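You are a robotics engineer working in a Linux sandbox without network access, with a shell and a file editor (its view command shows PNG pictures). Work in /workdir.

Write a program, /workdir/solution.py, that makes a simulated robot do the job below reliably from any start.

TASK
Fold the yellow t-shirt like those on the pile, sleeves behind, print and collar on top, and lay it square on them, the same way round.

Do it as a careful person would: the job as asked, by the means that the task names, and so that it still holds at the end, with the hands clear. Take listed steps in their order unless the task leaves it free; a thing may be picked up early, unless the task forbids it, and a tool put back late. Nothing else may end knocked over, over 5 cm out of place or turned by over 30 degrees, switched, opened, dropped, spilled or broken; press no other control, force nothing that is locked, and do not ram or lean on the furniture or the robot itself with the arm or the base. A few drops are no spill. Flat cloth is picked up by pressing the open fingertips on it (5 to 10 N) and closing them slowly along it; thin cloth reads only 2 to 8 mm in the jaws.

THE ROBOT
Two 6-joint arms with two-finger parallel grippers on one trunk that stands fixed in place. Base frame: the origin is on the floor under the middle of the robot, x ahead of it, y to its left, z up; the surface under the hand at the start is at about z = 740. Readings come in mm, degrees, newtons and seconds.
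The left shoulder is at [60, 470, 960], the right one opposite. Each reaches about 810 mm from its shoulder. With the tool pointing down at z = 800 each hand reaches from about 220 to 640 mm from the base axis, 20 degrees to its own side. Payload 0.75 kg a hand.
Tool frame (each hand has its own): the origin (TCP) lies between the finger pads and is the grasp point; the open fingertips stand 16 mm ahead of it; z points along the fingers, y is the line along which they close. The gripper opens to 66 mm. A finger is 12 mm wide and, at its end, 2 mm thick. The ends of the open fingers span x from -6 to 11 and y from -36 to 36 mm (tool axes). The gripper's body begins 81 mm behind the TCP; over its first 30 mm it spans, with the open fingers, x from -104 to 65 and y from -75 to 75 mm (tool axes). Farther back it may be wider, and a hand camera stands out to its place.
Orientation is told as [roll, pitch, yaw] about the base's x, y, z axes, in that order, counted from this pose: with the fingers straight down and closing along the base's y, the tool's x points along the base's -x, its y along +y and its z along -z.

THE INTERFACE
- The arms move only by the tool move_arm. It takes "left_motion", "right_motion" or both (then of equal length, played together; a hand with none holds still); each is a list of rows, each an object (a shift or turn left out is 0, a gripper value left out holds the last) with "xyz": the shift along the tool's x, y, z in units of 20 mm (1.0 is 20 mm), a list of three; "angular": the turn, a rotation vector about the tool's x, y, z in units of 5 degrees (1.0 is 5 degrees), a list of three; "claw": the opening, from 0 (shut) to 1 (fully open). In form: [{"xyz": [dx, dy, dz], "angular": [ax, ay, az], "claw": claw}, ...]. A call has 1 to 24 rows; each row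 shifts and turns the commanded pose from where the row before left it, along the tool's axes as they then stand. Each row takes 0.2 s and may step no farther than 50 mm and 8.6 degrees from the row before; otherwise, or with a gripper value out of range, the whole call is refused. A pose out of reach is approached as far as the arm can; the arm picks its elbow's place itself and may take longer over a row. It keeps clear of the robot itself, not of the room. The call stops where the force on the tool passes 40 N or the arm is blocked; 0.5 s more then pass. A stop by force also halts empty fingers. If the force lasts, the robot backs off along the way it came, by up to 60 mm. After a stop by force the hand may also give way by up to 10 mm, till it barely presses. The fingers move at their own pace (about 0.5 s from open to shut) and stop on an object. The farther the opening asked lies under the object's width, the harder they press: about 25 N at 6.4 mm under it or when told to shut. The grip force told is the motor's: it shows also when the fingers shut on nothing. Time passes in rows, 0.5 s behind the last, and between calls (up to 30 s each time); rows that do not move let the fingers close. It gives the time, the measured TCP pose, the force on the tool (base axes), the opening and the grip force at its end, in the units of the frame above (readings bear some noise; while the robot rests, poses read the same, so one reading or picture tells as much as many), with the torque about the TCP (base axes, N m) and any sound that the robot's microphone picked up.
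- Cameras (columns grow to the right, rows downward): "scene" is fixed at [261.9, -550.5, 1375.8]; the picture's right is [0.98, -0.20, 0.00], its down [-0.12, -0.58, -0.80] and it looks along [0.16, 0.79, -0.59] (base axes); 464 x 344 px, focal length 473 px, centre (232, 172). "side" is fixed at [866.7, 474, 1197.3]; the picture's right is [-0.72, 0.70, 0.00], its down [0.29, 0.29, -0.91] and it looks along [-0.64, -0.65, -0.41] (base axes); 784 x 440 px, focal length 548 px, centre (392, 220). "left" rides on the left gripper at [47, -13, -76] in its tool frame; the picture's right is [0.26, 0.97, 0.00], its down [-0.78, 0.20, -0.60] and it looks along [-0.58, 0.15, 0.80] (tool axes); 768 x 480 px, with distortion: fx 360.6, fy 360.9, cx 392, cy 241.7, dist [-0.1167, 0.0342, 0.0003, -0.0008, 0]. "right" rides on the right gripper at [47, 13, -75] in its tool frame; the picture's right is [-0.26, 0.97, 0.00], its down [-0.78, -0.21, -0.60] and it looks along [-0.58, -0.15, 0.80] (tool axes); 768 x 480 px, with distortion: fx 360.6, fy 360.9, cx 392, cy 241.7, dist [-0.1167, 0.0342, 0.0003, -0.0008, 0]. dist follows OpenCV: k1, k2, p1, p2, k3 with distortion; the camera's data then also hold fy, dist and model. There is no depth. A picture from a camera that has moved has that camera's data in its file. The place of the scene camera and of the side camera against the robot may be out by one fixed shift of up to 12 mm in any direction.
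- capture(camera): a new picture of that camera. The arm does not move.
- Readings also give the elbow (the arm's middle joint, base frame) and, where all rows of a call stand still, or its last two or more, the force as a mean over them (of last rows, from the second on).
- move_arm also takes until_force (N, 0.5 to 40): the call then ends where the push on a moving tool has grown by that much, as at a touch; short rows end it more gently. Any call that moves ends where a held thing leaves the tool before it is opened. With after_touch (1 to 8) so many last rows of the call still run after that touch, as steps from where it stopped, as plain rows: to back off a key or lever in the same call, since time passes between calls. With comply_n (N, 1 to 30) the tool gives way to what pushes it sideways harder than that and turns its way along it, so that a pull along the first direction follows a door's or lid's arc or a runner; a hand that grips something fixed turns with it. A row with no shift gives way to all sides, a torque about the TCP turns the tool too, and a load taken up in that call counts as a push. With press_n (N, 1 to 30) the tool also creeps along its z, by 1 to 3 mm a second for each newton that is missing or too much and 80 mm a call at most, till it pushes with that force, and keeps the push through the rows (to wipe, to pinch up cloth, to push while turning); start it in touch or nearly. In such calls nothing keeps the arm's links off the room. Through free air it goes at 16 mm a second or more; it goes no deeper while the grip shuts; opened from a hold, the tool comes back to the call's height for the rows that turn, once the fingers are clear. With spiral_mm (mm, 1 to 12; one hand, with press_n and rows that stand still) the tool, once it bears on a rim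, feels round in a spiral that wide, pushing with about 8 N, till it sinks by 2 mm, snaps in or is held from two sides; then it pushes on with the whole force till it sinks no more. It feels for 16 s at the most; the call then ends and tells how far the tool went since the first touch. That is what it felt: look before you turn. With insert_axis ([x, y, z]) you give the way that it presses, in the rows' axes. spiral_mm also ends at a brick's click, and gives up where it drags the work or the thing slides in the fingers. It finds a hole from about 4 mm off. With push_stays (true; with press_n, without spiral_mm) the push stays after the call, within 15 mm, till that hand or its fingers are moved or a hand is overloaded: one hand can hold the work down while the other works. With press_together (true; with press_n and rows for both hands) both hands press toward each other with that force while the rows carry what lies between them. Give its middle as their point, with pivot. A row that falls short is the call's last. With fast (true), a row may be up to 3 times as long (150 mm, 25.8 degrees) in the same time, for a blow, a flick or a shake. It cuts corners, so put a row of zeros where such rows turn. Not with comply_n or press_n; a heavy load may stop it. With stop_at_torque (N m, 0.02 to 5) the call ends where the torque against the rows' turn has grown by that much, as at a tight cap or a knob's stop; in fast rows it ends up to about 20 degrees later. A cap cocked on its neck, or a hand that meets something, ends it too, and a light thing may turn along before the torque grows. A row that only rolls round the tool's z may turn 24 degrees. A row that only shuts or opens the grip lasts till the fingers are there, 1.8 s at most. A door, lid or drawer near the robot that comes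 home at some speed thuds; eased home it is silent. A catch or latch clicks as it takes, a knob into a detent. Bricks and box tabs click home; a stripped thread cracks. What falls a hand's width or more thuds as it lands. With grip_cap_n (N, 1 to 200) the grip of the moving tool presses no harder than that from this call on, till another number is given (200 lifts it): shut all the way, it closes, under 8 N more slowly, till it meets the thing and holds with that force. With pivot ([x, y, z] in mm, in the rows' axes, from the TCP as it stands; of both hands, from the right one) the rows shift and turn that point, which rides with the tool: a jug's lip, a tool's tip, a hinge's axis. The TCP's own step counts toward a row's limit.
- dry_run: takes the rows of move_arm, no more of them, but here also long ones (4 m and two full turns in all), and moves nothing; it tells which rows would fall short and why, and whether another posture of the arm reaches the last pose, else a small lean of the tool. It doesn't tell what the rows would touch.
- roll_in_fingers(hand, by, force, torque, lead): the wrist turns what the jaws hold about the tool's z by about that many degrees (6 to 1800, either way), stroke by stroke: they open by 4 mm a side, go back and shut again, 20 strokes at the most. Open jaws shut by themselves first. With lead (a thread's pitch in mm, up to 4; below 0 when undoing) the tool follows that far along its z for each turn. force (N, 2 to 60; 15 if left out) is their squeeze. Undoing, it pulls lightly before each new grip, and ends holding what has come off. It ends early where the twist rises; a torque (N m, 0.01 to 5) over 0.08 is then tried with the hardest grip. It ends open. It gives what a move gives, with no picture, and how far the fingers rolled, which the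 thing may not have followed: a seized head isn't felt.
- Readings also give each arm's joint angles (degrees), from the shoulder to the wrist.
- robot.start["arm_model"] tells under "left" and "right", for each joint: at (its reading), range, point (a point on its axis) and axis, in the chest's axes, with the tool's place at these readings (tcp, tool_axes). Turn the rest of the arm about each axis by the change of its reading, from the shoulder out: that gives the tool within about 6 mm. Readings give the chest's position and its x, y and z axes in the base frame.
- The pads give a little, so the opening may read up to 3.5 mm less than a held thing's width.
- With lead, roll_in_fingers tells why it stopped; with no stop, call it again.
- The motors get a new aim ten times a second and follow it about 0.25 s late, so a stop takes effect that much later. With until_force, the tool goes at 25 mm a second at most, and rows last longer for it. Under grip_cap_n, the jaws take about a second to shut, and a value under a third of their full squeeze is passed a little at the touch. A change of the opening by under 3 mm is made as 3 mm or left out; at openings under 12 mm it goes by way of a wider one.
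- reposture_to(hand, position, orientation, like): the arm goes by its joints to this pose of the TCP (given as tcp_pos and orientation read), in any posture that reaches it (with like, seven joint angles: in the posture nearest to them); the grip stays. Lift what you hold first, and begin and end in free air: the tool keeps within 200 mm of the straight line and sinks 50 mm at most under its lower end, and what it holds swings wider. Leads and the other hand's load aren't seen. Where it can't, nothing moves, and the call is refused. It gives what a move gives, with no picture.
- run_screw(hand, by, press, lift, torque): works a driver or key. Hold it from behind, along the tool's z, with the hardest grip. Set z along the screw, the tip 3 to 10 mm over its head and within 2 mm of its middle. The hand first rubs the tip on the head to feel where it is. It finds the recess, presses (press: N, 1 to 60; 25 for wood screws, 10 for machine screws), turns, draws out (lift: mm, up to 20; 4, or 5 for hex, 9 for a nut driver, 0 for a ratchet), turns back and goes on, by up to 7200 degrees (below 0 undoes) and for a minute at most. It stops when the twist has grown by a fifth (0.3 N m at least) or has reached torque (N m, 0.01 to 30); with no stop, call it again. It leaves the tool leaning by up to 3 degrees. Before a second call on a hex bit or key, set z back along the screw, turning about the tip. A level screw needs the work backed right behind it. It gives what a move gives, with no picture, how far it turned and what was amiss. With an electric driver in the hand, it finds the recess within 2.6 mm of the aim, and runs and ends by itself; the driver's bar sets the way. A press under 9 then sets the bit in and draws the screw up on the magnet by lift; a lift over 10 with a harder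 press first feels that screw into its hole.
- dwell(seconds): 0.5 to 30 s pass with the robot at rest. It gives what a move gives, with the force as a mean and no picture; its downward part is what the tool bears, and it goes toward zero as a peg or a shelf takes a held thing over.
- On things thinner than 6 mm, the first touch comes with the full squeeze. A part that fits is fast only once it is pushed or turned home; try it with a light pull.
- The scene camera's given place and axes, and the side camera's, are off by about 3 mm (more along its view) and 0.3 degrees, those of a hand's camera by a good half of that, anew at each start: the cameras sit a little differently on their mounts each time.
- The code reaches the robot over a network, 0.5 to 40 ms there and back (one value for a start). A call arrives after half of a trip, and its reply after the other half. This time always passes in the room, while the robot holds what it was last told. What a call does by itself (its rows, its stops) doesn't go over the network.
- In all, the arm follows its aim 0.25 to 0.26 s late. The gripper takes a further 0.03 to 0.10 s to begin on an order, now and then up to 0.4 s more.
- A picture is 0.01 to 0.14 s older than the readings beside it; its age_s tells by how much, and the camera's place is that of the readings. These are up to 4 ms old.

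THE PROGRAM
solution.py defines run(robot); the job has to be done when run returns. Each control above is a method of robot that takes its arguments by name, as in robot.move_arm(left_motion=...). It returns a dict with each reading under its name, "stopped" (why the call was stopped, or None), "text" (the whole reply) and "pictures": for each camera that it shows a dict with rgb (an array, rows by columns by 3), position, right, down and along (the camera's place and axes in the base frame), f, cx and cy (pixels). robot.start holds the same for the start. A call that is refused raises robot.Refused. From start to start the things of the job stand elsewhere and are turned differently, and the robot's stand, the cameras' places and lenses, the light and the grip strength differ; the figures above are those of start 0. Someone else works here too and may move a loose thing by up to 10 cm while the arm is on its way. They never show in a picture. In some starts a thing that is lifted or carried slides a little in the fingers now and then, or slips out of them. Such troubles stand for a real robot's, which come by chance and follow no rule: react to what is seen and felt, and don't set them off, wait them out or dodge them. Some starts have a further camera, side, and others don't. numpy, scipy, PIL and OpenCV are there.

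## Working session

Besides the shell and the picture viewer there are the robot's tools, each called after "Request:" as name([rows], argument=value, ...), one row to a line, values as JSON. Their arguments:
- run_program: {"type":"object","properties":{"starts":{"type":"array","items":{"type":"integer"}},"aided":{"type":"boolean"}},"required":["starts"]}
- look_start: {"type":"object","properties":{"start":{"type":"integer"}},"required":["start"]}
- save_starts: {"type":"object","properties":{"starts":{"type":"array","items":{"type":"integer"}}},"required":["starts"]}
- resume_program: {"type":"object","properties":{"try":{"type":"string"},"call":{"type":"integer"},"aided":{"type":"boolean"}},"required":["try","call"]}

Start 0 reads:
t: 0.0
left_tcp_pos: [338.4, 99.2, 978.6]
left_orientation: [1.1, 0.8, -0.2]
left_force: [-0.3, 0.9, -0.4]
left_moment: [0.0, -0.01, 0.01]
left_gripper_width: 66.0
left_gripper_force: 0.1
left_joint angles: [53.1, 22.7, 0.0, 74.1, 0.0, 84.7, 52.8]
left_elbow: [163.0, 333.1, 1214.0]
right_tcp_pos: [314.7, -161.3, 1087.5]
right_orientation: [-0.7, 0.7, 0.3]
right_force: [-0.2, 0.4, 0.3]
right_moment: [-0.04, -0.02, -0.02]
right_gripper_width: 66.0
right_gripper_force: 0.0
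right_joint angles: [50.4, 9.2, 0.0, 73.1, 0.2, 98.8, 50.1]
right_elbow: [128.0, -388.1, 1247.0]
chest position: [-0.0, -0.1, 960.1]
chest axes: [[1.0, 0.0, 0.0], [0.0, 1.0, 0.0], [0.0, 0.0, 1.0]]
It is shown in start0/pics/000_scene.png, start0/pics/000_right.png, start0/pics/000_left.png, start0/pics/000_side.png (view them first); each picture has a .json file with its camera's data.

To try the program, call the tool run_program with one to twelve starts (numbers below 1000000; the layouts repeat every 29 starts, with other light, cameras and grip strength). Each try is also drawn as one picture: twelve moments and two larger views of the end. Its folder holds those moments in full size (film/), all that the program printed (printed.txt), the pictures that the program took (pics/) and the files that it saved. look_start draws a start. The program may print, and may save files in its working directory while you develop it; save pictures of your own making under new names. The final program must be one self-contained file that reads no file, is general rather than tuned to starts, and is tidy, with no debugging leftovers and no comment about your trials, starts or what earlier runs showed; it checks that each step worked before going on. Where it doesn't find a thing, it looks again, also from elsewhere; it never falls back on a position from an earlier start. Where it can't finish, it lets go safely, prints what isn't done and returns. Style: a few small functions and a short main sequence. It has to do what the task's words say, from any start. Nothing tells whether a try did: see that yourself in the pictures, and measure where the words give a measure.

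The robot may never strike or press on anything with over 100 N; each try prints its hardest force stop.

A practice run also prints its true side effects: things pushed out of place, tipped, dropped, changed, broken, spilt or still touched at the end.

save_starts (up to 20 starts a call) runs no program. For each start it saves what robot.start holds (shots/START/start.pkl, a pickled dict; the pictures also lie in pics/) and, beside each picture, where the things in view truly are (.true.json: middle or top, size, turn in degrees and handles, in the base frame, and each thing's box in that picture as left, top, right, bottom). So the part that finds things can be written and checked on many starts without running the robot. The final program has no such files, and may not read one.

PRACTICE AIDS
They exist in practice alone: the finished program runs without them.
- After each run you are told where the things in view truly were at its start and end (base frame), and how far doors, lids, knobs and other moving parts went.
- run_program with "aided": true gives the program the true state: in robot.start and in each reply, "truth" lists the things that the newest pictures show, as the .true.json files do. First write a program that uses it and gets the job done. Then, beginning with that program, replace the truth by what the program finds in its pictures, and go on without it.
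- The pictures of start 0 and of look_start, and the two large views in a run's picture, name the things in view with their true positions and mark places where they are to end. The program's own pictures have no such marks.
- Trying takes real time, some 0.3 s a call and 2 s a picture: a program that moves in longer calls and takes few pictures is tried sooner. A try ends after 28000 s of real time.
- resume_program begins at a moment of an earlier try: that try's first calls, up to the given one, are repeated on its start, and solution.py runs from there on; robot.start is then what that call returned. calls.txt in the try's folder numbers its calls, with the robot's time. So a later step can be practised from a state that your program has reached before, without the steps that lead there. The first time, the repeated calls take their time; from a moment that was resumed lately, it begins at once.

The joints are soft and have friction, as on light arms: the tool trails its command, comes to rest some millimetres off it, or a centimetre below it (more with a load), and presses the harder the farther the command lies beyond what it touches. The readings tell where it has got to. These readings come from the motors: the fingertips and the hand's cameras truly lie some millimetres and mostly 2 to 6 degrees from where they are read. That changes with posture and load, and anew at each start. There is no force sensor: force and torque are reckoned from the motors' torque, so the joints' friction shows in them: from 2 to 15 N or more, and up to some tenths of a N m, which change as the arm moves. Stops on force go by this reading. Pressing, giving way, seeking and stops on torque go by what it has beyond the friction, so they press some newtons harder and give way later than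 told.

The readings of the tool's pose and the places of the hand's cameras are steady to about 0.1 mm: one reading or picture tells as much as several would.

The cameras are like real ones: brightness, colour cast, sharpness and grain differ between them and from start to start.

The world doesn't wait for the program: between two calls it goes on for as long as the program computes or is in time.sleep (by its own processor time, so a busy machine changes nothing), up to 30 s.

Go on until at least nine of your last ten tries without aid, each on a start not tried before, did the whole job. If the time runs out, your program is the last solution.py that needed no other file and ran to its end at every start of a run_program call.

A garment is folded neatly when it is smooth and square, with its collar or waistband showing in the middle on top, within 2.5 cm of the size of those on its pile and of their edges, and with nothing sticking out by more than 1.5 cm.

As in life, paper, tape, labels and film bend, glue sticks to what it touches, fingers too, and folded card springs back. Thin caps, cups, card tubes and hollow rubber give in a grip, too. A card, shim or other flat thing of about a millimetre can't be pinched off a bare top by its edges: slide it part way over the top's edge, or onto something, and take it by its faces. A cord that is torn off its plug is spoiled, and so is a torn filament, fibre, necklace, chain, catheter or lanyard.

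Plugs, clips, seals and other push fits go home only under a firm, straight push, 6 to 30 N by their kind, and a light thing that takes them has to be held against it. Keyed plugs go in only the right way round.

```bash
cd /workdir; ls -laR . | head -50; cat start0/pics/*.json; nproc; free -g; python3 -V
```

```text
.:
total 16
drwxr-xr-x  4 agent agent 4096 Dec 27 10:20 .
drwxr-xr-x 22 root  root  4096 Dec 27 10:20 ..
drwxr-xr-x  2 agent agent 4096 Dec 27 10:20 pics
drwxr-xr-x  3 agent agent 4096 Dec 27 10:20 start0

./pics:
total 8
drwxr-xr-x 2 agent agent 4096 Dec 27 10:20 .
drwxr-xr-x 4 agent agent 4096 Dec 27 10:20 ..

./start0:
total 12
drwxr-xr-x 3 agent agent 4096 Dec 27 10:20 .
drwxr-xr-x 4 agent agent 4096 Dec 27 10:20 ..
drwxr-xr-x 2 agent agent 4096 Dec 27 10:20 pics

./start0/pics:
total 1640
drwxr-xr-x 2 agent agent   4096 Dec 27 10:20 .
drwxr-xr-x 3 agent agent   4096 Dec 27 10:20 ..
-rw-r--r-- 1 agent agent    273 Jan  1  1970 000_left.json
-rw-r--r-- 1 agent agent 443829 Jan  1  1970 000_left.png
-rw-r--r-- 1 agent agent    274 Jan  1  1970 000_right.json
-rw-r--r-- 1 agent agent 497431 Jan  1  1970 000_right.png
-rw-r--r-- 1 agent agent    197 Jan  1  1970 000_scene.json
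-rw-r--r-- 1 agent agent 212440 Jan  1  1970 000_scene.png
-rw-r--r-- 1 agent agent    196 Jan  1  1970 000_side.json
-rw-r--r-- 1 agent agent 492221 Jan  1  1970 000_side.png
{"position": [292.6, 86.0, 1054.0], "right": [-0.2517, 0.9676, 0.0222], "down": [0.7846, 0.1906, 0.5901], "along": [0.5667, 0.1659, -0.807], "f": 360.6, "cx": 392.0, "cy": 241.7, "fy": 360.9, "dist": [-0.1167, 0.0342, 0.0003, -0.0008, 0], "model": "radial", "age_s": 0.044}{"position": [267.9, -146.7, 1163.1], "right": [0.2506, 0.968, -0.015], "down": [0.7838, -0.1938, 0.59], "along": [0.5682, -0.1596, -0.8072], "f": 360.6, "cx": 392.0, "cy": 241.7, "fy": 360.9, "dist": [-0.1167, 0.0342, 0.0003, -0.0008, 0], "model": "radial", "age_s": 0.025}{"position": [261.9, -550.5, 1375.8], "right": [0.9791, -0.2035, 0.0], "down": [-0.1208, -0.5809, -0.8049], "along": [0.1638, 0.7881, -0.5934], "f": 472.6, "cx": 232.0, "cy": 172.0, "age_s": 0.032}{"position": [866.7, 474.0, 1197.3], "right": [-0.7162, 0.6978, 0.0], "down": [0.2859, 0.2934, -0.9122], "along": [-0.6366, -0.6534, -0.4097], "f": 548.4, "cx": 392.0, "cy": 220.0, "age_s": 0.023}2
               total        used        free      shared  buff/cache   available
Mem:               3           0           3           0           0           3
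Swap:              0           0           0
Python 3.13.15
```

View /workdir/start0/pics/000_scene.png

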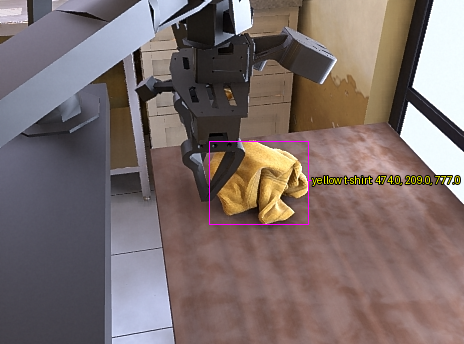

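View /workdir/start0/pics/000_right.png

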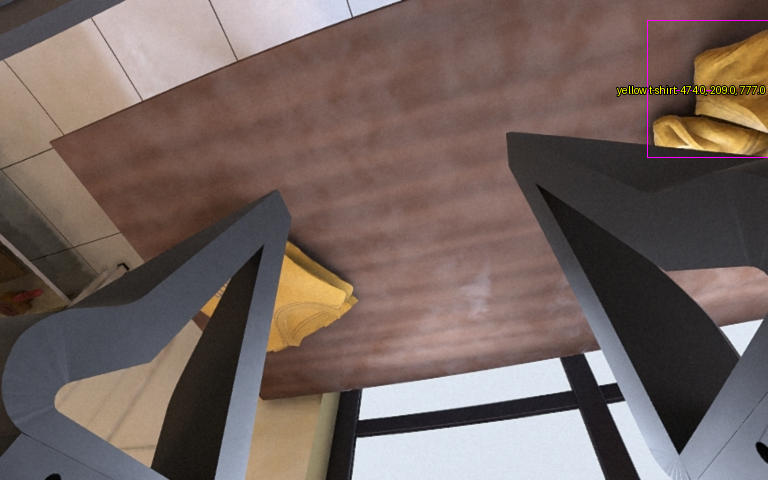

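View /workdir/start0/pics/000_left.png

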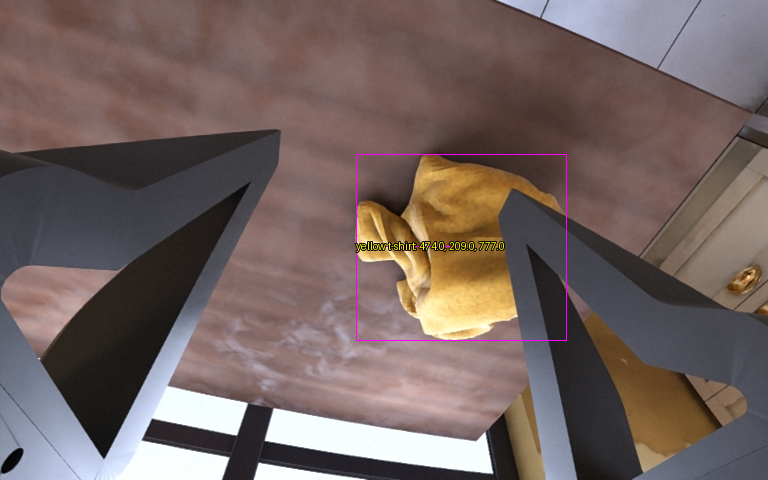

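View /workdir/start0/pics/000_side.png

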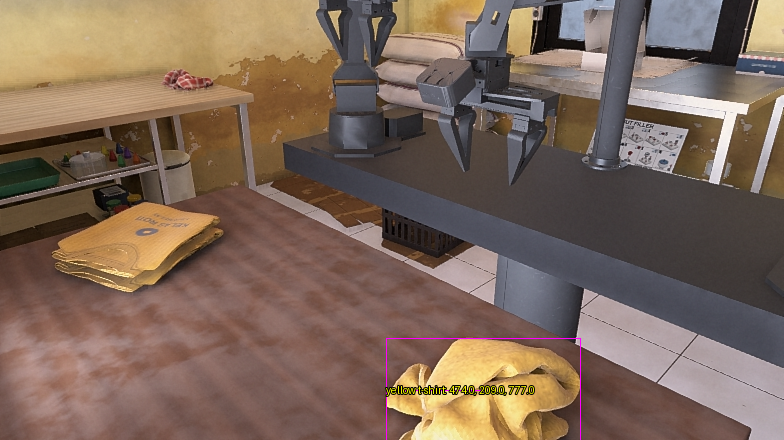

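Request:
save_starts(starts=[0,1,2,3,4,5,6,7,8,9,10,11,12,13,14])

```text
shots/0: start.pkl, pics/000_scene.true.json, pics/000_right.true.json, pics/000_left.true.json, pics/000_side.true.json
shots/1: start.pkl, pics/000_scene.true.json, pics/000_right.true.json, pics/000_left.true.json, pics/000_side.true.json
shots/2: start.pkl, pics/000_scene.true.json, pics/000_right.true.json, pics/000_left.true.json, pics/000_side.true.json
shots/3: start.pkl, pics/000_scene.true.json, pics/000_right.true.json, pics/000_left.true.json, pics/000_side.true.json
shots/4: start.pkl, pics/000_scene.true.json, pics/000_right.true.json, pics/000_left.true.json, pics/000_side.true.json
shots/5: start.pkl, pics/000_scene.true.json, pics/000_right.true.json, pics/000_left.true.json, pics/000_side.true.json
shots/6: start.pkl, pics/000_scene.true.json, pics/000_right.true.json, pics/000_left.true.json, pics/000_side.true.json
shots/7: start.pkl, pics/000_scene.true.json, pics/000_right.true.json, pics/000_left.true.json, pics/000_side.true.json
shots/8: start.pkl, pics/000_scene.true.json, pics/000_right.true.json, pics/000_left.true.json, pics/000_side.true.json
shots/9: start.pkl, pics/000_scene.true.json, pics/000_right.true.json, pics/000_left.true.json, pics/000_side.true.json
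shots/10: start.pkl, pics/000_scene.true.json, pics/000_right.true.json, pics/000_left.true.json, pics/000_side.true.json
shots/11: start.pkl, pics/000_scene.true.json, pics/000_right.true.json, pics/000_left.true.json, pics/000_side.true.json
shots/12: start.pkl, pics/000_scene.true.json, pics/000_right.true.json, pics/000_left.true.json, pics/000_side.true.json
shots/13: start.pkl, pics/000_scene.true.json, pics/000_right.true.json, pics/000_left.true.json, pics/000_side.true.json
shots/14: start.pkl, pics/000_scene.true.json, pics/000_right.true.json, pics/000_left.true.json, pics/000_side.true.json
```

Request:
look_start(start=1)

```text
t: 0.0
left_tcp_pos: [425.8, 260.4, 1001.6]
left_orientation: [0.7, 1.1, -0.1]
left_force: [-0.4, -0.3, -0.5]
left_moment: [0.02, 0.01, -0.01]
left_gripper_width: 66.0
left_gripper_force: 0.1
left_joint angles: [29.8, 13.6, 0.0, 83.4, 0.0, 84.4, 29.7]
left_elbow: [171.1, 406.0, 1238.0]
right_tcp_pos: [337.9, -98.8, 978.8]
right_orientation: [-1.0, 0.8, 0.4]
right_force: [0.1, -0.2, 0.6]
right_moment: [-0.04, -0.01, -0.01]
right_gripper_width: 66.0
right_gripper_force: 0.0
right_joint angles: [53.1, 22.6, 0.0, 74.2, 0.1, 84.6, 52.7]
right_elbow: [162.1, -334.0, 1213.9]
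chest position: [0.0, 0.0, 959.8]
chest axes: [[1.0, 0.0, 0.0], [0.0, 1.0, 0.0], [0.0, 0.0, 1.0]]
pictures: runs/002_start1/pics/000_scene.png, runs/002_start1/pics/000_right.png, runs/002_start1/pics/000_left.png, runs/002_start1/pics/000_side.png
```

Request:
save_starts(starts=[15,16,17,18,19,20,21,22,23,24,25,26,27,28])

```text
shots/15: start.pkl, pics/000_scene.true.json, pics/000_right.true.json, pics/000_left.true.json, pics/000_side.true.json
shots/16: start.pkl, pics/000_scene.true.json, pics/000_right.true.json, pics/000_left.true.json, pics/000_side.true.json
shots/17: start.pkl, pics/000_scene.true.json, pics/000_right.true.json, pics/000_left.true.json, pics/000_side.true.json
shots/18: start.pkl, pics/000_scene.true.json, pics/000_right.true.json, pics/000_left.true.json, pics/000_side.true.json
shots/19: start.pkl, pics/000_scene.true.json, pics/000_right.true.json, pics/000_left.true.json, pics/000_side.true.json
shots/20: start.pkl, pics/000_scene.true.json, pics/000_right.true.json, pics/000_left.true.json, pics/000_side.true.json
shots/21: start.pkl, pics/000_scene.true.json, pics/000_right.true.json, pics/000_left.true.json, pics/000_side.true.json
shots/22: start.pkl, pics/000_scene.true.json, pics/000_right.true.json, pics/000_left.true.json, pics/000_side.true.json
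shots/23: start.pkl, pics/000_scene.true.json, pics/000_right.true.json, pics/000_left.true.json, pics/000_side.true.json
shots/24: start.pkl, pics/000_scene.true.json, pics/000_right.true.json, pics/000_left.true.json, pics/000_side.true.json
shots/25: start.pkl, pics/000_scene.true.json, pics/000_right.true.json, pics/000_left.true.json, pics/000_side.true.json
shots/26: start.pkl, pics/000_scene.true.json, pics/000_right.true.json, pics/000_left.true.json, pics/000_side.true.json
shots/27: start.pkl, pics/000_scene.true.json, pics/000_right.true.json, pics/000_left.true.json, pics/000_side.true.json
shots/28: start.pkl, pics/000_scene.true.json, pics/000_right.true.json, pics/000_left.true.json, pics/000_side.true.json
```

```bash
cd /workdir; ls shots/0 shots/0/pics; for f in shots/0/pics/*.true.json; do echo $f; cat $f; echo; done; python3 -c "
import pickle
d=pickle.load(open('shots/0/start.pkl','rb'))
for k,v in d.items():
    if k=='pictures':
        for c,p in v.items(): print(c,{a:(b if a!='rgb' else b.shape) for a,b in p.items()})
    else: print(k,':',v)
"; pip list 2>/dev/null; which gcc g++ cc clang
```

```text
shots/0:
pics
start.pkl

shots/0/pics:
000_left.json
000_left.png
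000_left.true.json
000_right.json
000_right.png
000_right.true.json
000_scene.json
000_scene.png
000_scene.true.json
000_side.json
000_side.png
000_side.true.json
shots/0/pics/000_left.true.json
{"time_s": 0.0, "things": [{"name": "yellow t-shirt", "centre": [474.0, 209.0, 777.0], "corners": [[386.0, 177.0, 775.0], [493.0, 101.0, 749.0], [586.0, 217.0, 755.0], [417.0, 285.0, 795.0]], "top_z": 847.0, "own_corners": [[443.0, 243.0, 741.0], [484.0, 215.0, 742.0], [469.0, 103.0, 741.0], [457.0, 170.0, 741.0]], "lies_open": 0.16, "neck": [473.0, 175.0, 801.0], "box": [356, 154, 566, 340]}]}
shots/0/pics/000_right.true.json
{"time_s": 0.0, "things": [{"name": "yellow t-shirt", "centre": [474.0, 209.0, 777.0], "corners": [[386.0, 177.0, 775.0], [493.0, 101.0, 749.0], [586.0, 217.0, 755.0], [417.0, 285.0, 795.0]], "top_z": 847.0, "own_corners": [[443.0, 243.0, 741.0], [484.0, 215.0, 742.0], [469.0, 103.0, 741.0], [457.0, 170.0, 741.0]], "lies_open": 0.16, "neck": [473.0, 175.0, 801.0], "box": [647, 20, 785, 157]}]}
shots/0/pics/000_scene.true.json
{"time_s": 0.0, "things": [{"name": "yellow t-shirt", "centre": [474.0, 209.0, 777.0], "corners": [[386.0, 177.0, 775.0], [493.0, 101.0, 749.0], [586.0, 217.0, 755.0], [417.0, 285.0, 795.0]], "top_z": 847.0, "own_corners": [[443.0, 243.0, 741.0], [484.0, 215.0, 742.0], [469.0, 103.0, 741.0], [457.0, 170.0, 741.0]], "lies_open": 0.16, "neck": [473.0, 175.0, 801.0], "box": [209, 141, 308, 224]}]}
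shots/0/pics/000_side.true.json
{"time_s": 0.0, "things": [{"name": "yellow t-shirt", "centre": [474.0, 209.0, 777.0], "corners": [[386.0, 177.0, 775.0], [493.0, 101.0, 749.0], [586.0, 217.0, 755.0], [417.0, 285.0, 795.0]], "top_z": 847.0, "own_corners": [[443.0, 243.0, 741.0], [484.0, 215.0, 742.0], [469.0, 103.0, 741.0], [457.0, 170.0, 741.0]], "lies_open": 0.16, "neck": [473.0, 175.0, 801.0], "box": [386, 338, 580, 440]}]}
stopped : None
text : t: 0.0
left_tcp_pos: [338.4, 99.2, 978.6]
left_orientation: [1.1, 0.8, -0.2]
left_force: [-0.3, 0.9, -0.4]
left_moment: [0.0, -0.01, 0.01]
left_gripper_width: 66.0
left_gripper_force: 0.1
left_joint angles: [53.1, 22.7, 0.0, 74.1, 0.0, 84.7, 52.8]
left_elbow: [163.0, 333.1, 1214.0]
right_tcp_pos: [314.7, -161.3, 1087.5]
right_orientation: [-0.7, 0.7, 0.3]
right_force: [-0.2, 0.4, 0.3]
right_moment: [-0.04, -0.02, -0.02]
right_gripper_width: 66.0
right_gripper_force: 0.0
right_joint angles: [50.4, 9.2, 0.0, 73.1, 0.2, 98.8, 50.1]
right_elbow: [128.0, -388.1, 1247.0]
chest position: [-0.0, -0.1, 960.1]
chest axes: [[1.0, 0.0, 0.0], [0.0, 1.0, 0.0], [0.0, 0.0, 1.0]]
t : 0.0
left_tcp_pos : [338.4, 99.2, 978.6]
left_orientation : [1.1, 0.8, -0.2]
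left_force : [-0.3, 0.9, -0.4]
left_moment : [0.0, -0.01, 0.01]
left_gripper_width : 66.0
left_gripper_force : 0.1
left_joint angles : [53.1, 22.7, 0.0, 74.1, 0.0, 84.7, 52.8]
left_elbow : [163.0, 333.1, 1214.0]
right_tcp_pos : [314.7, -161.3, 1087.5]
right_orientation : [-0.7, 0.7, 0.3]
right_force : [-0.2, 0.4, 0.3]
right_moment : [-0.04, -0.02, -0.02]
right_gripper_width : 66.0
right_gripper_force : 0.0
right_joint angles : [50.4, 9.2, 0.0, 73.1, 0.2, 98.8, 50.1]
right_elbow : [128.0, -388.1, 1247.0]
chest position : [-0.0, -0.1, 960.1]
chest axes : [[1.0, 0.0, 0.0], [0.0, 1.0, 0.0], [0.0, 0.0, 1.0]]
scene {'position': array([ 261.9, -550.5, 1375.8]), 'right': array([ 0.9791, -0.2035,  0.    ]), 'down': array([-0.1208, -0.5809, -0.8049]), 'along': array([ 0.1638,  0.7881, -0.5934]), 'f': 472.6, 'cx': 232.0, 'cy': 172.0, 'age_s': 0.032, 'rgb': (344, 464, 3)}
right {'position': array([ 267.9, -146.7, 1163.1]), 'right': array([ 0.2506,  0.968 , -0.015 ]), 'down': array([ 0.7838, -0.1938,  0.59  ]), 'along': array([ 0.5682, -0.1596, -0.8072]), 'f': 360.6, 'cx': 392.0, 'cy': 241.7, 'fy': 360.9, 'dist': array([-0.1167,  0.0342,  0.0003, -0.0008,  0.    ]), 'model': 'radial', 'age_s': 0.025, 'rgb': (480, 768, 3)}
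left {'position': array([ 292.6,   86. , 1054. ]), 'right': array([-0.2517,  0.9676,  0.0222]), 'down': array([0.7846, 0.1906, 0.5901]), 'along': array([ 0.5667,  0.1659, -0.807 ]), 'f': 360.6, 'cx': 392.0, 'cy': 241.7, 'fy': 360.9, 'dist': array([-0.1167,  0.0342,  0.0003, -0.0008,  0.    ]), 'model': 'radial', 'age_s': 0.044, 'rgb': (480, 768, 3)}
side {'position': array([ 866.7,  474. , 1197.3]), 'right': array([-0.7162,  0.6978,  0.    ]), 'down': array([ 0.2859,  0.2934, -0.9122]), 'along': array([-0.6366, -0.6534, -0.4097]), 'f': 548.4, 'cx': 392.0, 'cy': 220.0, 'age_s': 0.023, 'rgb': (440, 784, 3)}
arm_model : {'left': {'at': [53.1, 22.71, 0.0, 74.06, 0.0, 84.66, 52.82], 'range': [[-175.0, 175.0], [-104.0, 70.0], [0.0, 0.0], [2.0, 178.0], [-175.0, 175.0], [-105.0, 126.0], [-175.0, 175.0]], 'point': [[60.0, 470.0, -48.0], [60.0, 470.0, 0.0], [60.0, 470.0, 0.0], [162.5, 333.5, 253.8], [281.8, 174.6, 230.2], [341.4, 95.2, 218.4], [339.8, 97.3, 113.7]], 'axis': [[0.0, 0.0, -1.0], [0.7997, 0.6004, 0.0], [0.0, 0.0, 0.0], [0.7997, 0.6004, 0.0], [-0.5962, 0.7941, 0.1179], [0.7997, 0.6004, -0.0001], [0.015, -0.0199, 0.9997]], 'slides': [False, False, False, False, False, False, False], 'tcp': [338.5, 99.2, 18.7], 'tool_axes': [[-0.9999, 0.0039, 0.0143], [0.0042, 0.9998, 0.0198], [-0.0142, 0.0199, -0.9997]]}, 'right': {'at': [50.41, 9.15, 0.0, 73.1, 0.16, 98.78, 50.05], 'range': [[-175.0, 175.0], [-104.0, 70.0], [0.0, 0.0], [2.0, 178.0], [-175.0, 175.0], [-105.0, 126.0], [-175.0, 175.0]], 'point': [[60.0, -470.0, -48.1], [60.0, -470.0, 0.0], [60.0, -470.0, 0.0], [127.9, -387.9, 286.7], [254.2, -235.2, 313.7], [317.3, -158.8, 327.1], [315.9, -160.1, 222.4]], 'axis': [[0.0, 0.0, 1.0], [-0.7706, 0.6373, 0.0], [0.0, 0.0, 0.0], [-0.7706, 0.6373, 0.0], [0.6315, 0.7636, 0.1348], [-0.7708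, 0.637, 0.0027], [-0.0136, -0.0122, -0.9998]], 'slides': [False, False, False, False, False, False, False], 'tcp': [314.7, -161.3, 127.4], 'tool_axes': [[-0.9999, -0.0058, 0.0128], [-0.0059, 0.9999, -0.0121], [-0.0128, -0.0122, -0.9998]]}}which: no gcc in (/usr/local/sbin:/usr/local/bin:/usr/sbin:/usr/bin:/sbin:/bin)
which: no g++ in (/usr/local/sbin:/usr/local/bin:/usr/sbin:/usr/bin:/sbin:/bin)
which: no cc in (/usr/local/sbin:/usr/local/bin:/usr/sbin:/usr/bin:/sbin:/bin)
which: no clang in (/usr/local/sbin:/usr/local/bin:/usr/sbin:/usr/bin:/sbin:/bin)
```

```bash
cd /workdir; python3 -c "
import sys,pkgutil
print([m.name for m in pkgutil.iter_modules() if 'site-packages' in str(m.module_finder)])
import cv2,scipy,numpy; print(cv2.__version__,scipy.__version__,numpy.__version__)
"
mkdir -p tmp; cat > tmp/m.py <<'E'
import pickle,json,glob,numpy as np,cv2
sc=[];sd=[]
for s in range(29):
    d=pickle.load(open(f'shots/{s}/start.pkl','rb'))
    P=d['pictures'] if 'pictures' in d else d
    t=None
    for f in glob.glob(f'shots/{s}/pics/*.true.json'):
        j=json.load(open(f))
        if j['things']: t=j['things']
    print(s,[k for k in ('scene','side','left','right') if k in P],P['scene']['position'],P['scene']['along'],P['scene']['f'],P['scene']['rgb'].shape, P['side']['position'] if 'side' in P else None,[(x['name'],x['centre'],x['lies_open']) for x in t] if t else None, d['chest position'])
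    im=cv2.resize(P['scene']['rgb'],(400,300)).copy(); cv2.putText(im,str(s),(5,25),0,0.8,(255,0,0),2); sc.append(im)
    if 'side' in P:
        im=cv2.resize(P['side']['rgb'],(500,280)).copy(); cv2.putText(im,str(s),(5,25),0,0.8,(255,0,0),2); sd.append(im)
def grid(L,n):
    while len(L)%n: L.append(np.zeros_like(L[0]))
    return np.vstack([np.hstack(L[i:i+n]) for i in range(0,len(L),n)])
cv2.imwrite('tmp/sc.png',grid(sc,5)[...,::-1]);cv2.imwrite('tmp/sd.png',grid(sd,4)[...,::-1])
E
python3 tmp/m.py
```

```text
['OpenGL', 'PIL', 'absl', 'etils', 'fsspec', 'glfw', 'importlib_resources', 'mujoco', 'numpy', 'scipy', 'typing_extensions', 'zipp']
4.12.0 1.16.1 2.3.5
0 ['scene', 'side', 'left', 'right'] [ 261.9 -550.5 1375.8] [ 0.1638  0.7881 -0.5934] 472.6 (344, 464, 3) [ 866.7  474.  1197.3] [('yellow t-shirt', [474.0, 209.0, 777.0], 0.16)] [-0.0, -0.1, 960.1]Traceback (most recent call last):
  File "/workdir/tmp/m.py", line 10, in <module>
    print(s,[k for k in ('scene','side','left','right') if k in P],P['scene']['position'],P['scene']['along'],P['scene']['f'],P['scene']['rgb'].shape, P['side']['position'] if 'side' in P else None,[(x['name'],x['centre'],x['lies_open']) for x in t] if t else None, d['chest position'])
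                                                                                                                                                                                                                              ~^^^^^^^^^^^^^
KeyError: 'lies_open'
```

```bash
cd /workdir; sed -i "s/x\['lies_open'\]/x.get('lies_open')/" tmp/m.py; python3 tmp/m.py; cat shots/1/pics/*.true.json; python3 -c "import mujoco; print(mujoco.__version__)"
```

```text
0 ['scene', 'side', 'left', 'right'] [ 261.9 -550.5 1375.8] [ 0.1638  0.7881 -0.5934] 472.6 (344, 464, 3) [ 866.7  474.  1197.3] [('yellow t-shirt', [474.0, 209.0, 777.0], 0.16)] [-0.0, -0.1, 960.1]
1 ['scene', 'side', 'left', 'right'] [ 771.5  374.2 1518.8] [-0.5145 -0.3348 -0.7894] 441.0 (344, 464, 3) [ 165.4  817.3 1105.3] [('yellow t-shirt', [458.0, 349.0, 777.0], 0.16), ('folded yellow t-shirt', [492.0, -262.0, 771.0], None), ('folded yellow t-shirt', [497.0, -253.0, 750.0], None)] [0.0, 0.0, 959.8]
2 ['scene', 'side', 'left', 'right'] [ 731.  -210.5 1454.1] [-0.6428  0.2641 -0.7191] 472.6 (344, 464, 3) [ 480.5  667.9 1106.9] [('yellow t-shirt', [356.0, 196.0, 777.0], 0.16)] [0.0, 0.0, 959.9]
3 ['scene', 'side', 'left', 'right'] [ 677.8  336.6 1510.6] [-0.4241 -0.4192 -0.8028] 414.6 (344, 464, 3) [ 164.7  747.8 1096. ] [('yellow t-shirt', [432.0, 243.0, 777.0], 0.16), ('folded yellow t-shirt', [426.0, -431.0, 771.0], None), ('folded yellow t-shirt', [434.0, -420.0, 750.0], None)] [-0.1, -0.2, 960.2]
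4 ['scene', 'side', 'left', 'right'] [ 576.5 -328.3 1539.4] [-0.4062  0.4081 -0.8176] 472.6 (344, 464, 3) [-175.4  499.7 1168.1] [('yellow t-shirt', [354.0, 169.0, 777.0], 0.16), ('folded yellow t-shirt', [437.0, -351.0, 771.0], None), ('folded yellow t-shirt', [446.0, -355.0, 750.0], None)] [-0.1, 0.1, 959.9]
5 ['scene', 'side', 'left', 'right'] [ 799.5 -160.1 1429. ] [-0.6786  0.2446 -0.6925] 472.6 (344, 464, 3) [-169.9  493.7 1202.8] [('yellow t-shirt', [359.0, 240.0, 777.0], 0.16), ('folded yellow t-shirt', [460.0, -322.0, 771.0], None), ('folded yellow t-shirt', [471.0, -310.0, 750.0], None)] [0.0, 0.0, 960.2]
6 ['scene', 'side', 'left', 'right'] [ 761.3 -243.7 1449.2] [-0.5902  0.3296 -0.7369] 472.6 (344, 464, 3) [-226.4  466.7 1136.2] [('yellow t-shirt', [409.0, 224.0, 777.0], 0.16), ('folded yellow t-shirt', [537.0, -403.0, 771.0], None)] [0.1, 0.1, 960.0]
7 ['scene', 'side', 'left', 'right'] [ 752.8  265.5 1422.8] [-0.5664 -0.4377 -0.6983] 432.1 (344, 464, 3) [ 493.5 -731.2 1065.5] [('yellow t-shirt', [391.0, 174.0, 777.0], 0.16), ('folded yellow t-shirt', [431.0, -416.0, 771.0], None), ('folded yellow t-shirt', [440.0, -419.0, 750.0], None)] [0.0, 0.0, 959.9]
8 ['scene', 'side', 'left', 'right'] [-113.6  455.3 1425.6] [ 0.5568 -0.5455 -0.6264] 472.6 (344, 464, 3) [ 532.8  738.5 1060.2] [('yellow t-shirt', [380.0, 260.0, 777.0], 0.16), ('folded yellow t-shirt', [411.0, -285.0, 771.0], None), ('folded yellow t-shirt', [420.0, -280.0, 750.0], None)] [-0.1, -0.1, 960.1]
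9 ['scene', 'side', 'left', 'right'] [ 801.7  267.7 1436.4] [-0.5701 -0.4152 -0.7089] 429.2 (344, 464, 3) [ 683.6 -632.1 1162.1] [('yellow t-shirt', [440.0, 193.0, 777.0], 0.16), ('folded yellow t-shirt', [513.0, -432.0, 771.0], None), ('folded yellow t-shirt', [523.0, -430.0, 750.0], None)] [0.0, -0.0, 960.0]
10 ['scene', 'side', 'left', 'right'] [ 772.8  358.2 1445.6] [-0.5761 -0.3868 -0.7201] 424.9 (344, 464, 3) [ 696.6 -911.8 1138.7] [('yellow t-shirt', [444.0, 265.0, 777.0], 0.16), ('folded yellow t-shirt', [405.0, -290.0, 771.0], None), ('folded yellow t-shirt', [415.0, -295.0, 750.0], None)] [-0.1, -0.2, 959.9]
11 ['scene', 'side', 'left', 'right'] [ 864.2 -175.2 1439.7] [-0.6988  0.1547 -0.6984] 472.6 (344, 464, 3) [ 820.9  419.1 1224.6] [('yellow t-shirt', [463.0, 129.0, 777.0], 0.16), ('folded yellow t-shirt', [473.0, -420.0, 771.0], None), ('folded yellow t-shirt', [483.0, -421.0, 750.0], None)] [0.1, 0.2, 960.1]
12 ['scene', 'side', 'left', 'right'] [ -93.9 -506.1 1316.8] [ 0.5532  0.6971 -0.4561] 472.6 (344, 464, 3) [ 594.4  593.4 1052.2] [('yellow t-shirt', [345.0, 160.0, 777.0], 0.16), ('folded yellow t-shirt', [402.0, -358.0, 771.0], None), ('folded yellow t-shirt', [411.0, -363.0, 750.0], None)] [-0.1, -0.1, 960.2]
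13 ['scene', 'side', 'left', 'right'] [ 707.8  524.5 1353.2] [-0.49   -0.6025 -0.63  ] 433.0 (344, 464, 3) [-314.5  436.7 1195. ] [('yellow t-shirt', [409.0, 281.0, 777.0], 0.16), ('folded yellow t-shirt', [409.0, -280.0, 771.0], None), ('folded yellow t-shirt', [419.0, -279.0, 750.0], None)] [-0.0, -0.1, 959.9]
14 ['scene', 'side', 'left', 'right'] [ 740.7  344.5 1451.2] [-0.5637 -0.3925 -0.7268] 452.1 (344, 464, 3) [ 541.3 -532.4 1233.9] [('yellow t-shirt', [389.0, 265.0, 777.0], 0.16), ('folded yellow t-shirt', [397.0, -355.0, 771.0], None), ('folded yellow t-shirt', [406.0, -357.0, 750.0], None)] [-0.2, -0.0, 959.9]
15 ['scene', 'side', 'left', 'right'] [ 321.6  984.2 1512.2] [-3.000e-04 -8.315e-01 -5.556e-01] 472.6 (344, 464, 3) [-539.9  552.  1371. ] [('yellow t-shirt', [422.0, 261.0, 777.0], 0.16), ('folded yellow t-shirt', [519.0, -358.0, 771.0], None), ('folded yellow t-shirt', [528.0, -353.0, 750.0], None)] [0.0, -0.1, 960.0]
16 ['scene', 'side', 'left', 'right'] [ 647.9  603.5 1382.7] [-0.41   -0.6459 -0.644 ] 425.1 (344, 464, 3) [-311.8  401.2 1118.7] [('yellow t-shirt', [349.0, 348.0, 777.0], 0.16), ('folded yellow t-shirt', [408.0, -287.0, 771.0], None), ('folded yellow t-shirt', [417.0, -274.0, 750.0], None)] [-0.2, -0.3, 959.9]
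17 ['scene', 'side', 'left', 'right'] [ 554.6  539.2 1466.5] [-0.4804 -0.4792 -0.7345] 472.6 (344, 464, 3) [ 475.3 -382.9 1068.7] [('yellow t-shirt', [371.0, 198.0, 777.0], 0.16)] [-0.1, -0.1, 959.9]
18 ['scene', 'side', 'left', 'right'] [ 774.   -45.1 1536.2] [-0.5719  0.0704 -0.8173] 472.6 (344, 464, 3) [ 832.4  502.  1198.4] [('yellow t-shirt', [478.0, 199.0, 777.0], 0.16), ('folded yellow t-shirt', [463.0, -450.0, 771.0], None), ('folded yellow t-shirt', [473.0, -446.0, 750.0], None)] [-0.0, -0.1, 960.1]
19 ['scene', 'side', 'left', 'right'] [ 807.2  425.2 1455.9] [-0.5727 -0.3854 -0.7235] 432.1 (344, 464, 3) [ 694.8 -479.3 1201.9] [('yellow t-shirt', [471.0, 334.0, 777.0], 0.16), ('folded yellow t-shirt', [583.0, -320.0, 771.0], None), ('folded yellow t-shirt', [594.0, -307.0, 750.0], None)] [0.1, 0.1, 959.9]
20 ['scene', 'side', 'left', 'right'] [ -83.7  462.1 1409.4] [ 0.5084 -0.6068 -0.6111] 472.6 (344, 464, 3) [ 123.1 -662.3 1209.4] [('yellow t-shirt', [376.0, 212.0, 777.0], 0.16), ('folded yellow t-shirt', [385.0, -280.0, 771.0], None), ('folded yellow t-shirt', [396.0, -267.0, 750.0], None)] [-0.2, 0.1, 960.0]
21 ['scene', 'side', 'left', 'right'] [ 799.8  248.4 1461.5] [-0.6    -0.3114 -0.7369] 429.8 (344, 464, 3) [-228.1  452.8 1167.5] [('yellow t-shirt', [461.0, 219.0, 777.0], 0.16), ('folded yellow t-shirt', [441.0, -382.0, 771.0], None), ('folded yellow t-shirt', [451.0, -385.0, 750.0], None)] [0.1, 0.1, 960.0]
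22 ['scene', 'side', 'left', 'right'] [-152.6 -468.6 1482.9] [ 0.6689  0.4151 -0.6166] 472.6 (344, 464, 3) [ 659.5 -740.3 1157. ] [('yellow t-shirt', [419.0, 172.0, 777.0], 0.16), ('folded yellow t-shirt', [416.0, -482.0, 771.0], None), ('folded yellow t-shirt', [422.0, -474.0, 750.0], None)] [-0.1, -0.0, 960.2]
23 ['scene', 'side', 'left', 'right'] [ 763.2  -18.7 1415.5] [-0.6005  0.3649 -0.7115] 472.6 (344, 464, 3) [ 319.1 -405.  1189.9] [('yellow t-shirt', [435.0, 185.0, 777.0], 0.16)] [0.1, -0.0, 960.2]
24 ['scene', 'side', 'left', 'right'] [ 817.   221.7 1492.8] [-0.6293 -0.183  -0.7553] 452.5 (344, 464, 3) [ 328.6 -584.4 1244.4] [('yellow t-shirt', [466.0, 291.0, 777.0], 0.16), ('folded yellow t-shirt', [432.0, -327.0, 771.0], None), ('folded yellow t-shirt', [442.0, -314.0, 750.0], None)] [0.0, -0.1, 960.2]
25 ['scene', 'side', 'left', 'right'] [ 761.3  323.7 1429.4] [-0.6696 -0.3084 -0.6756] 472.6 (344, 464, 3) [ 508.4 -536.1 1136.2] [('yellow t-shirt', [323.0, 320.0, 777.0], 0.16), ('folded yellow t-shirt', [390.0, -218.0, 771.0], None), ('folded yellow t-shirt', [399.0, -221.0, 750.0], None)] [0.0, -0.1, 959.6]
26 ['scene', 'side', 'left', 'right'] [ 114.1 -603.3 1557.3] [ 0.2614  0.5932 -0.7614] 472.6 (344, 464, 3) [ 601.3  585.7 1093.7] [('yellow t-shirt', [385.0, 163.0, 777.0], 0.16), ('folded yellow t-shirt', [409.0, -447.0, 771.0], None), ('folded yellow t-shirt', [418.0, -435.0, 750.0], None)] [0.2, -0.0, 959.8]
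27 ['scene', 'side', 'left', 'right'] [ 803.6 -475.9 1415.5] [-0.6296  0.484  -0.6077] 472.6 (344, 464, 3) [-195.  -625.9 1201.6] [('yellow t-shirt', [439.0, 126.0, 777.0], 0.16), ('folded yellow t-shirt', [439.0, -492.0, 771.0], None), ('folded yellow t-shirt', [448.0, -480.0, 750.0], None)] [-0.0, -0.0, 959.9]
28 ['scene', 'side', 'left', 'right'] [ 848.8 -407.  1449.5] [-0.6204  0.4265 -0.6581] 472.6 (344, 464, 3) [ 598.1  595.5 1233. ] [('yellow t-shirt', [499.0, 162.0, 777.0], 0.16), ('folded yellow t-shirt', [549.0, -396.0, 771.0], None), ('folded yellow t-shirt', [556.0, -388.0, 750.0], None)] [0.1, -0.0, 959.9]
{"time_s": 0.0, "things": [{"name": "yellow t-shirt", "centre": [458.0, 349.0, 777.0], "corners": [[364.0, 345.0, 775.0], [443.0, 241.0, 749.0], [566.0, 323.0, 755.0], [426.0, 439.0, 795.0]], "top_z": 847.0, "own_corners": [[438.0, 392.0, 741.0], [469.0, 352.0, 742.0], [420.0, 250.0, 741.0], [429.0, 317.0, 741.0]], "lies_open": 0.16, "neck": [446.0, 318.0, 801.0], "box": [343, 5, 602, 238]}, {"name": "folded yellow t-shirt", "centre": [492.0, -262.0, 771.0], "size": [215.0, 244.0, 21.0], "yaw": -58.0, "tilt": 0, "foot_top_z": [761.0, 781.0]}, {"name": "folded yellow t-shirt", "centre": [497.0, -253.0, 750.0], "size": [215.0, 244.0, 21.0], "yaw": -61.0, "tilt": 0, "foot_top_z": [738.0, 762.0]}]}{"time_s": 0.0, "things": [{"name": "yellow t-shirt", "centre": [458.0, 349.0, 777.0], "corners": [[364.0, 345.0, 775.0], [443.0, 241.0, 749.0], [566.0, 323.0, 755.0], [426.0, 439.0, 795.0]], "top_z": 847.0, "own_corners": [[438.0, 392.0, 741.0], [469.0, 352.0, 742.0], [420.0, 250.0, 741.0], [429.0, 317.0, 741.0]], "lies_open": 0.16, "neck": [446.0, 318.0, 801.0]}, {"name": "folded yellow t-shirt", "centre": [492.0, -262.0, 771.0], "size": [215.0, 244.0, 21.0], "yaw":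 -58.0, "tilt": 0, "foot_top_z": [761.0, 781.0], "box": [169, 115, 436, 329]}, {"name": "folded yellow t-shirt", "centre": [497.0, -253.0, 750.0], "size": [215.0, 244.0, 21.0], "yaw": -61.0, "tilt": 0, "foot_top_z": [738.0, 762.0], "box": [253, 106, 443, 253]}]}{"time_s": 0.0, "things": [{"name": "yellow t-shirt", "centre": [458.0, 349.0, 777.0], "corners": [[364.0, 345.0, 775.0], [443.0, 241.0, 749.0], [566.0, 323.0, 755.0], [426.0, 439.0, 795.0]], "top_z": 847.0, "own_corners": [[438.0, 392.0, 741.0], [469.0, 352.0, 742.0], [420.0, 250.0, 741.0], [429.0, 317.0, 741.0]], "lies_open": 0.16, "neck": [446.0, 318.0, 801.0], "box": [258, 265, 385, 344]}, {"name": "folded yellow t-shirt", "centre": [492.0, -262.0, 771.0], "size": [215.0, 244.0, 21.0], "yaw": -58.0, "tilt": 0, "foot_top_z": [761.0, 781.0], "box": [0, 131, 105, 222]}, {"name": "folded yellow t-shirt", "centre": [497.0, -253.0, 750.0], "size": [215.0, 244.0, 21.0], "yaw": -61.0, "tilt": 0, "foot_top_z": [738.0, 762.0], "box": [0, 143, 111, 231]}]}{"time_s": 0.0, "things": [{"name": "yellow t-shirt", "centre": [458.0, 349.0, 777.0], "corners": [[364.0, 345.0, 775.0], [443.0, 241.0, 749.0], [566.0, 323.0, 755.0], [426.0, 439.0, 795.0]], "top_z": 847.0, "own_corners": [[438.0, 392.0, 741.0], [469.0, 352.0, 742.0], [420.0, 250.0, 741.0], [429.0, 317.0, 741.0]], "lies_open": 0.16, "neck": [446.0, 318.0, 801.0], "box": [169, 328, 360, 440]}, {"name": "folded yellow t-shirt", "centre": [492.0, -262.0, 771.0], "size": [215.0, 244.0, 21.0], "yaw": -58.0, "tilt": 0, "foot_top_z": [761.0, 781.0], "box": [342, 215, 473, 257]}, {"name": "folded yellow t-shirt", "centre": [497.0, -253.0, 750.0], "size": [215.0, 244.0, 21.0], "yaw": -61.0, "tilt": 0, "foot_top_z": [738.0, 762.0], "box": [341, 237, 470, 269]}]}3.10.0
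```

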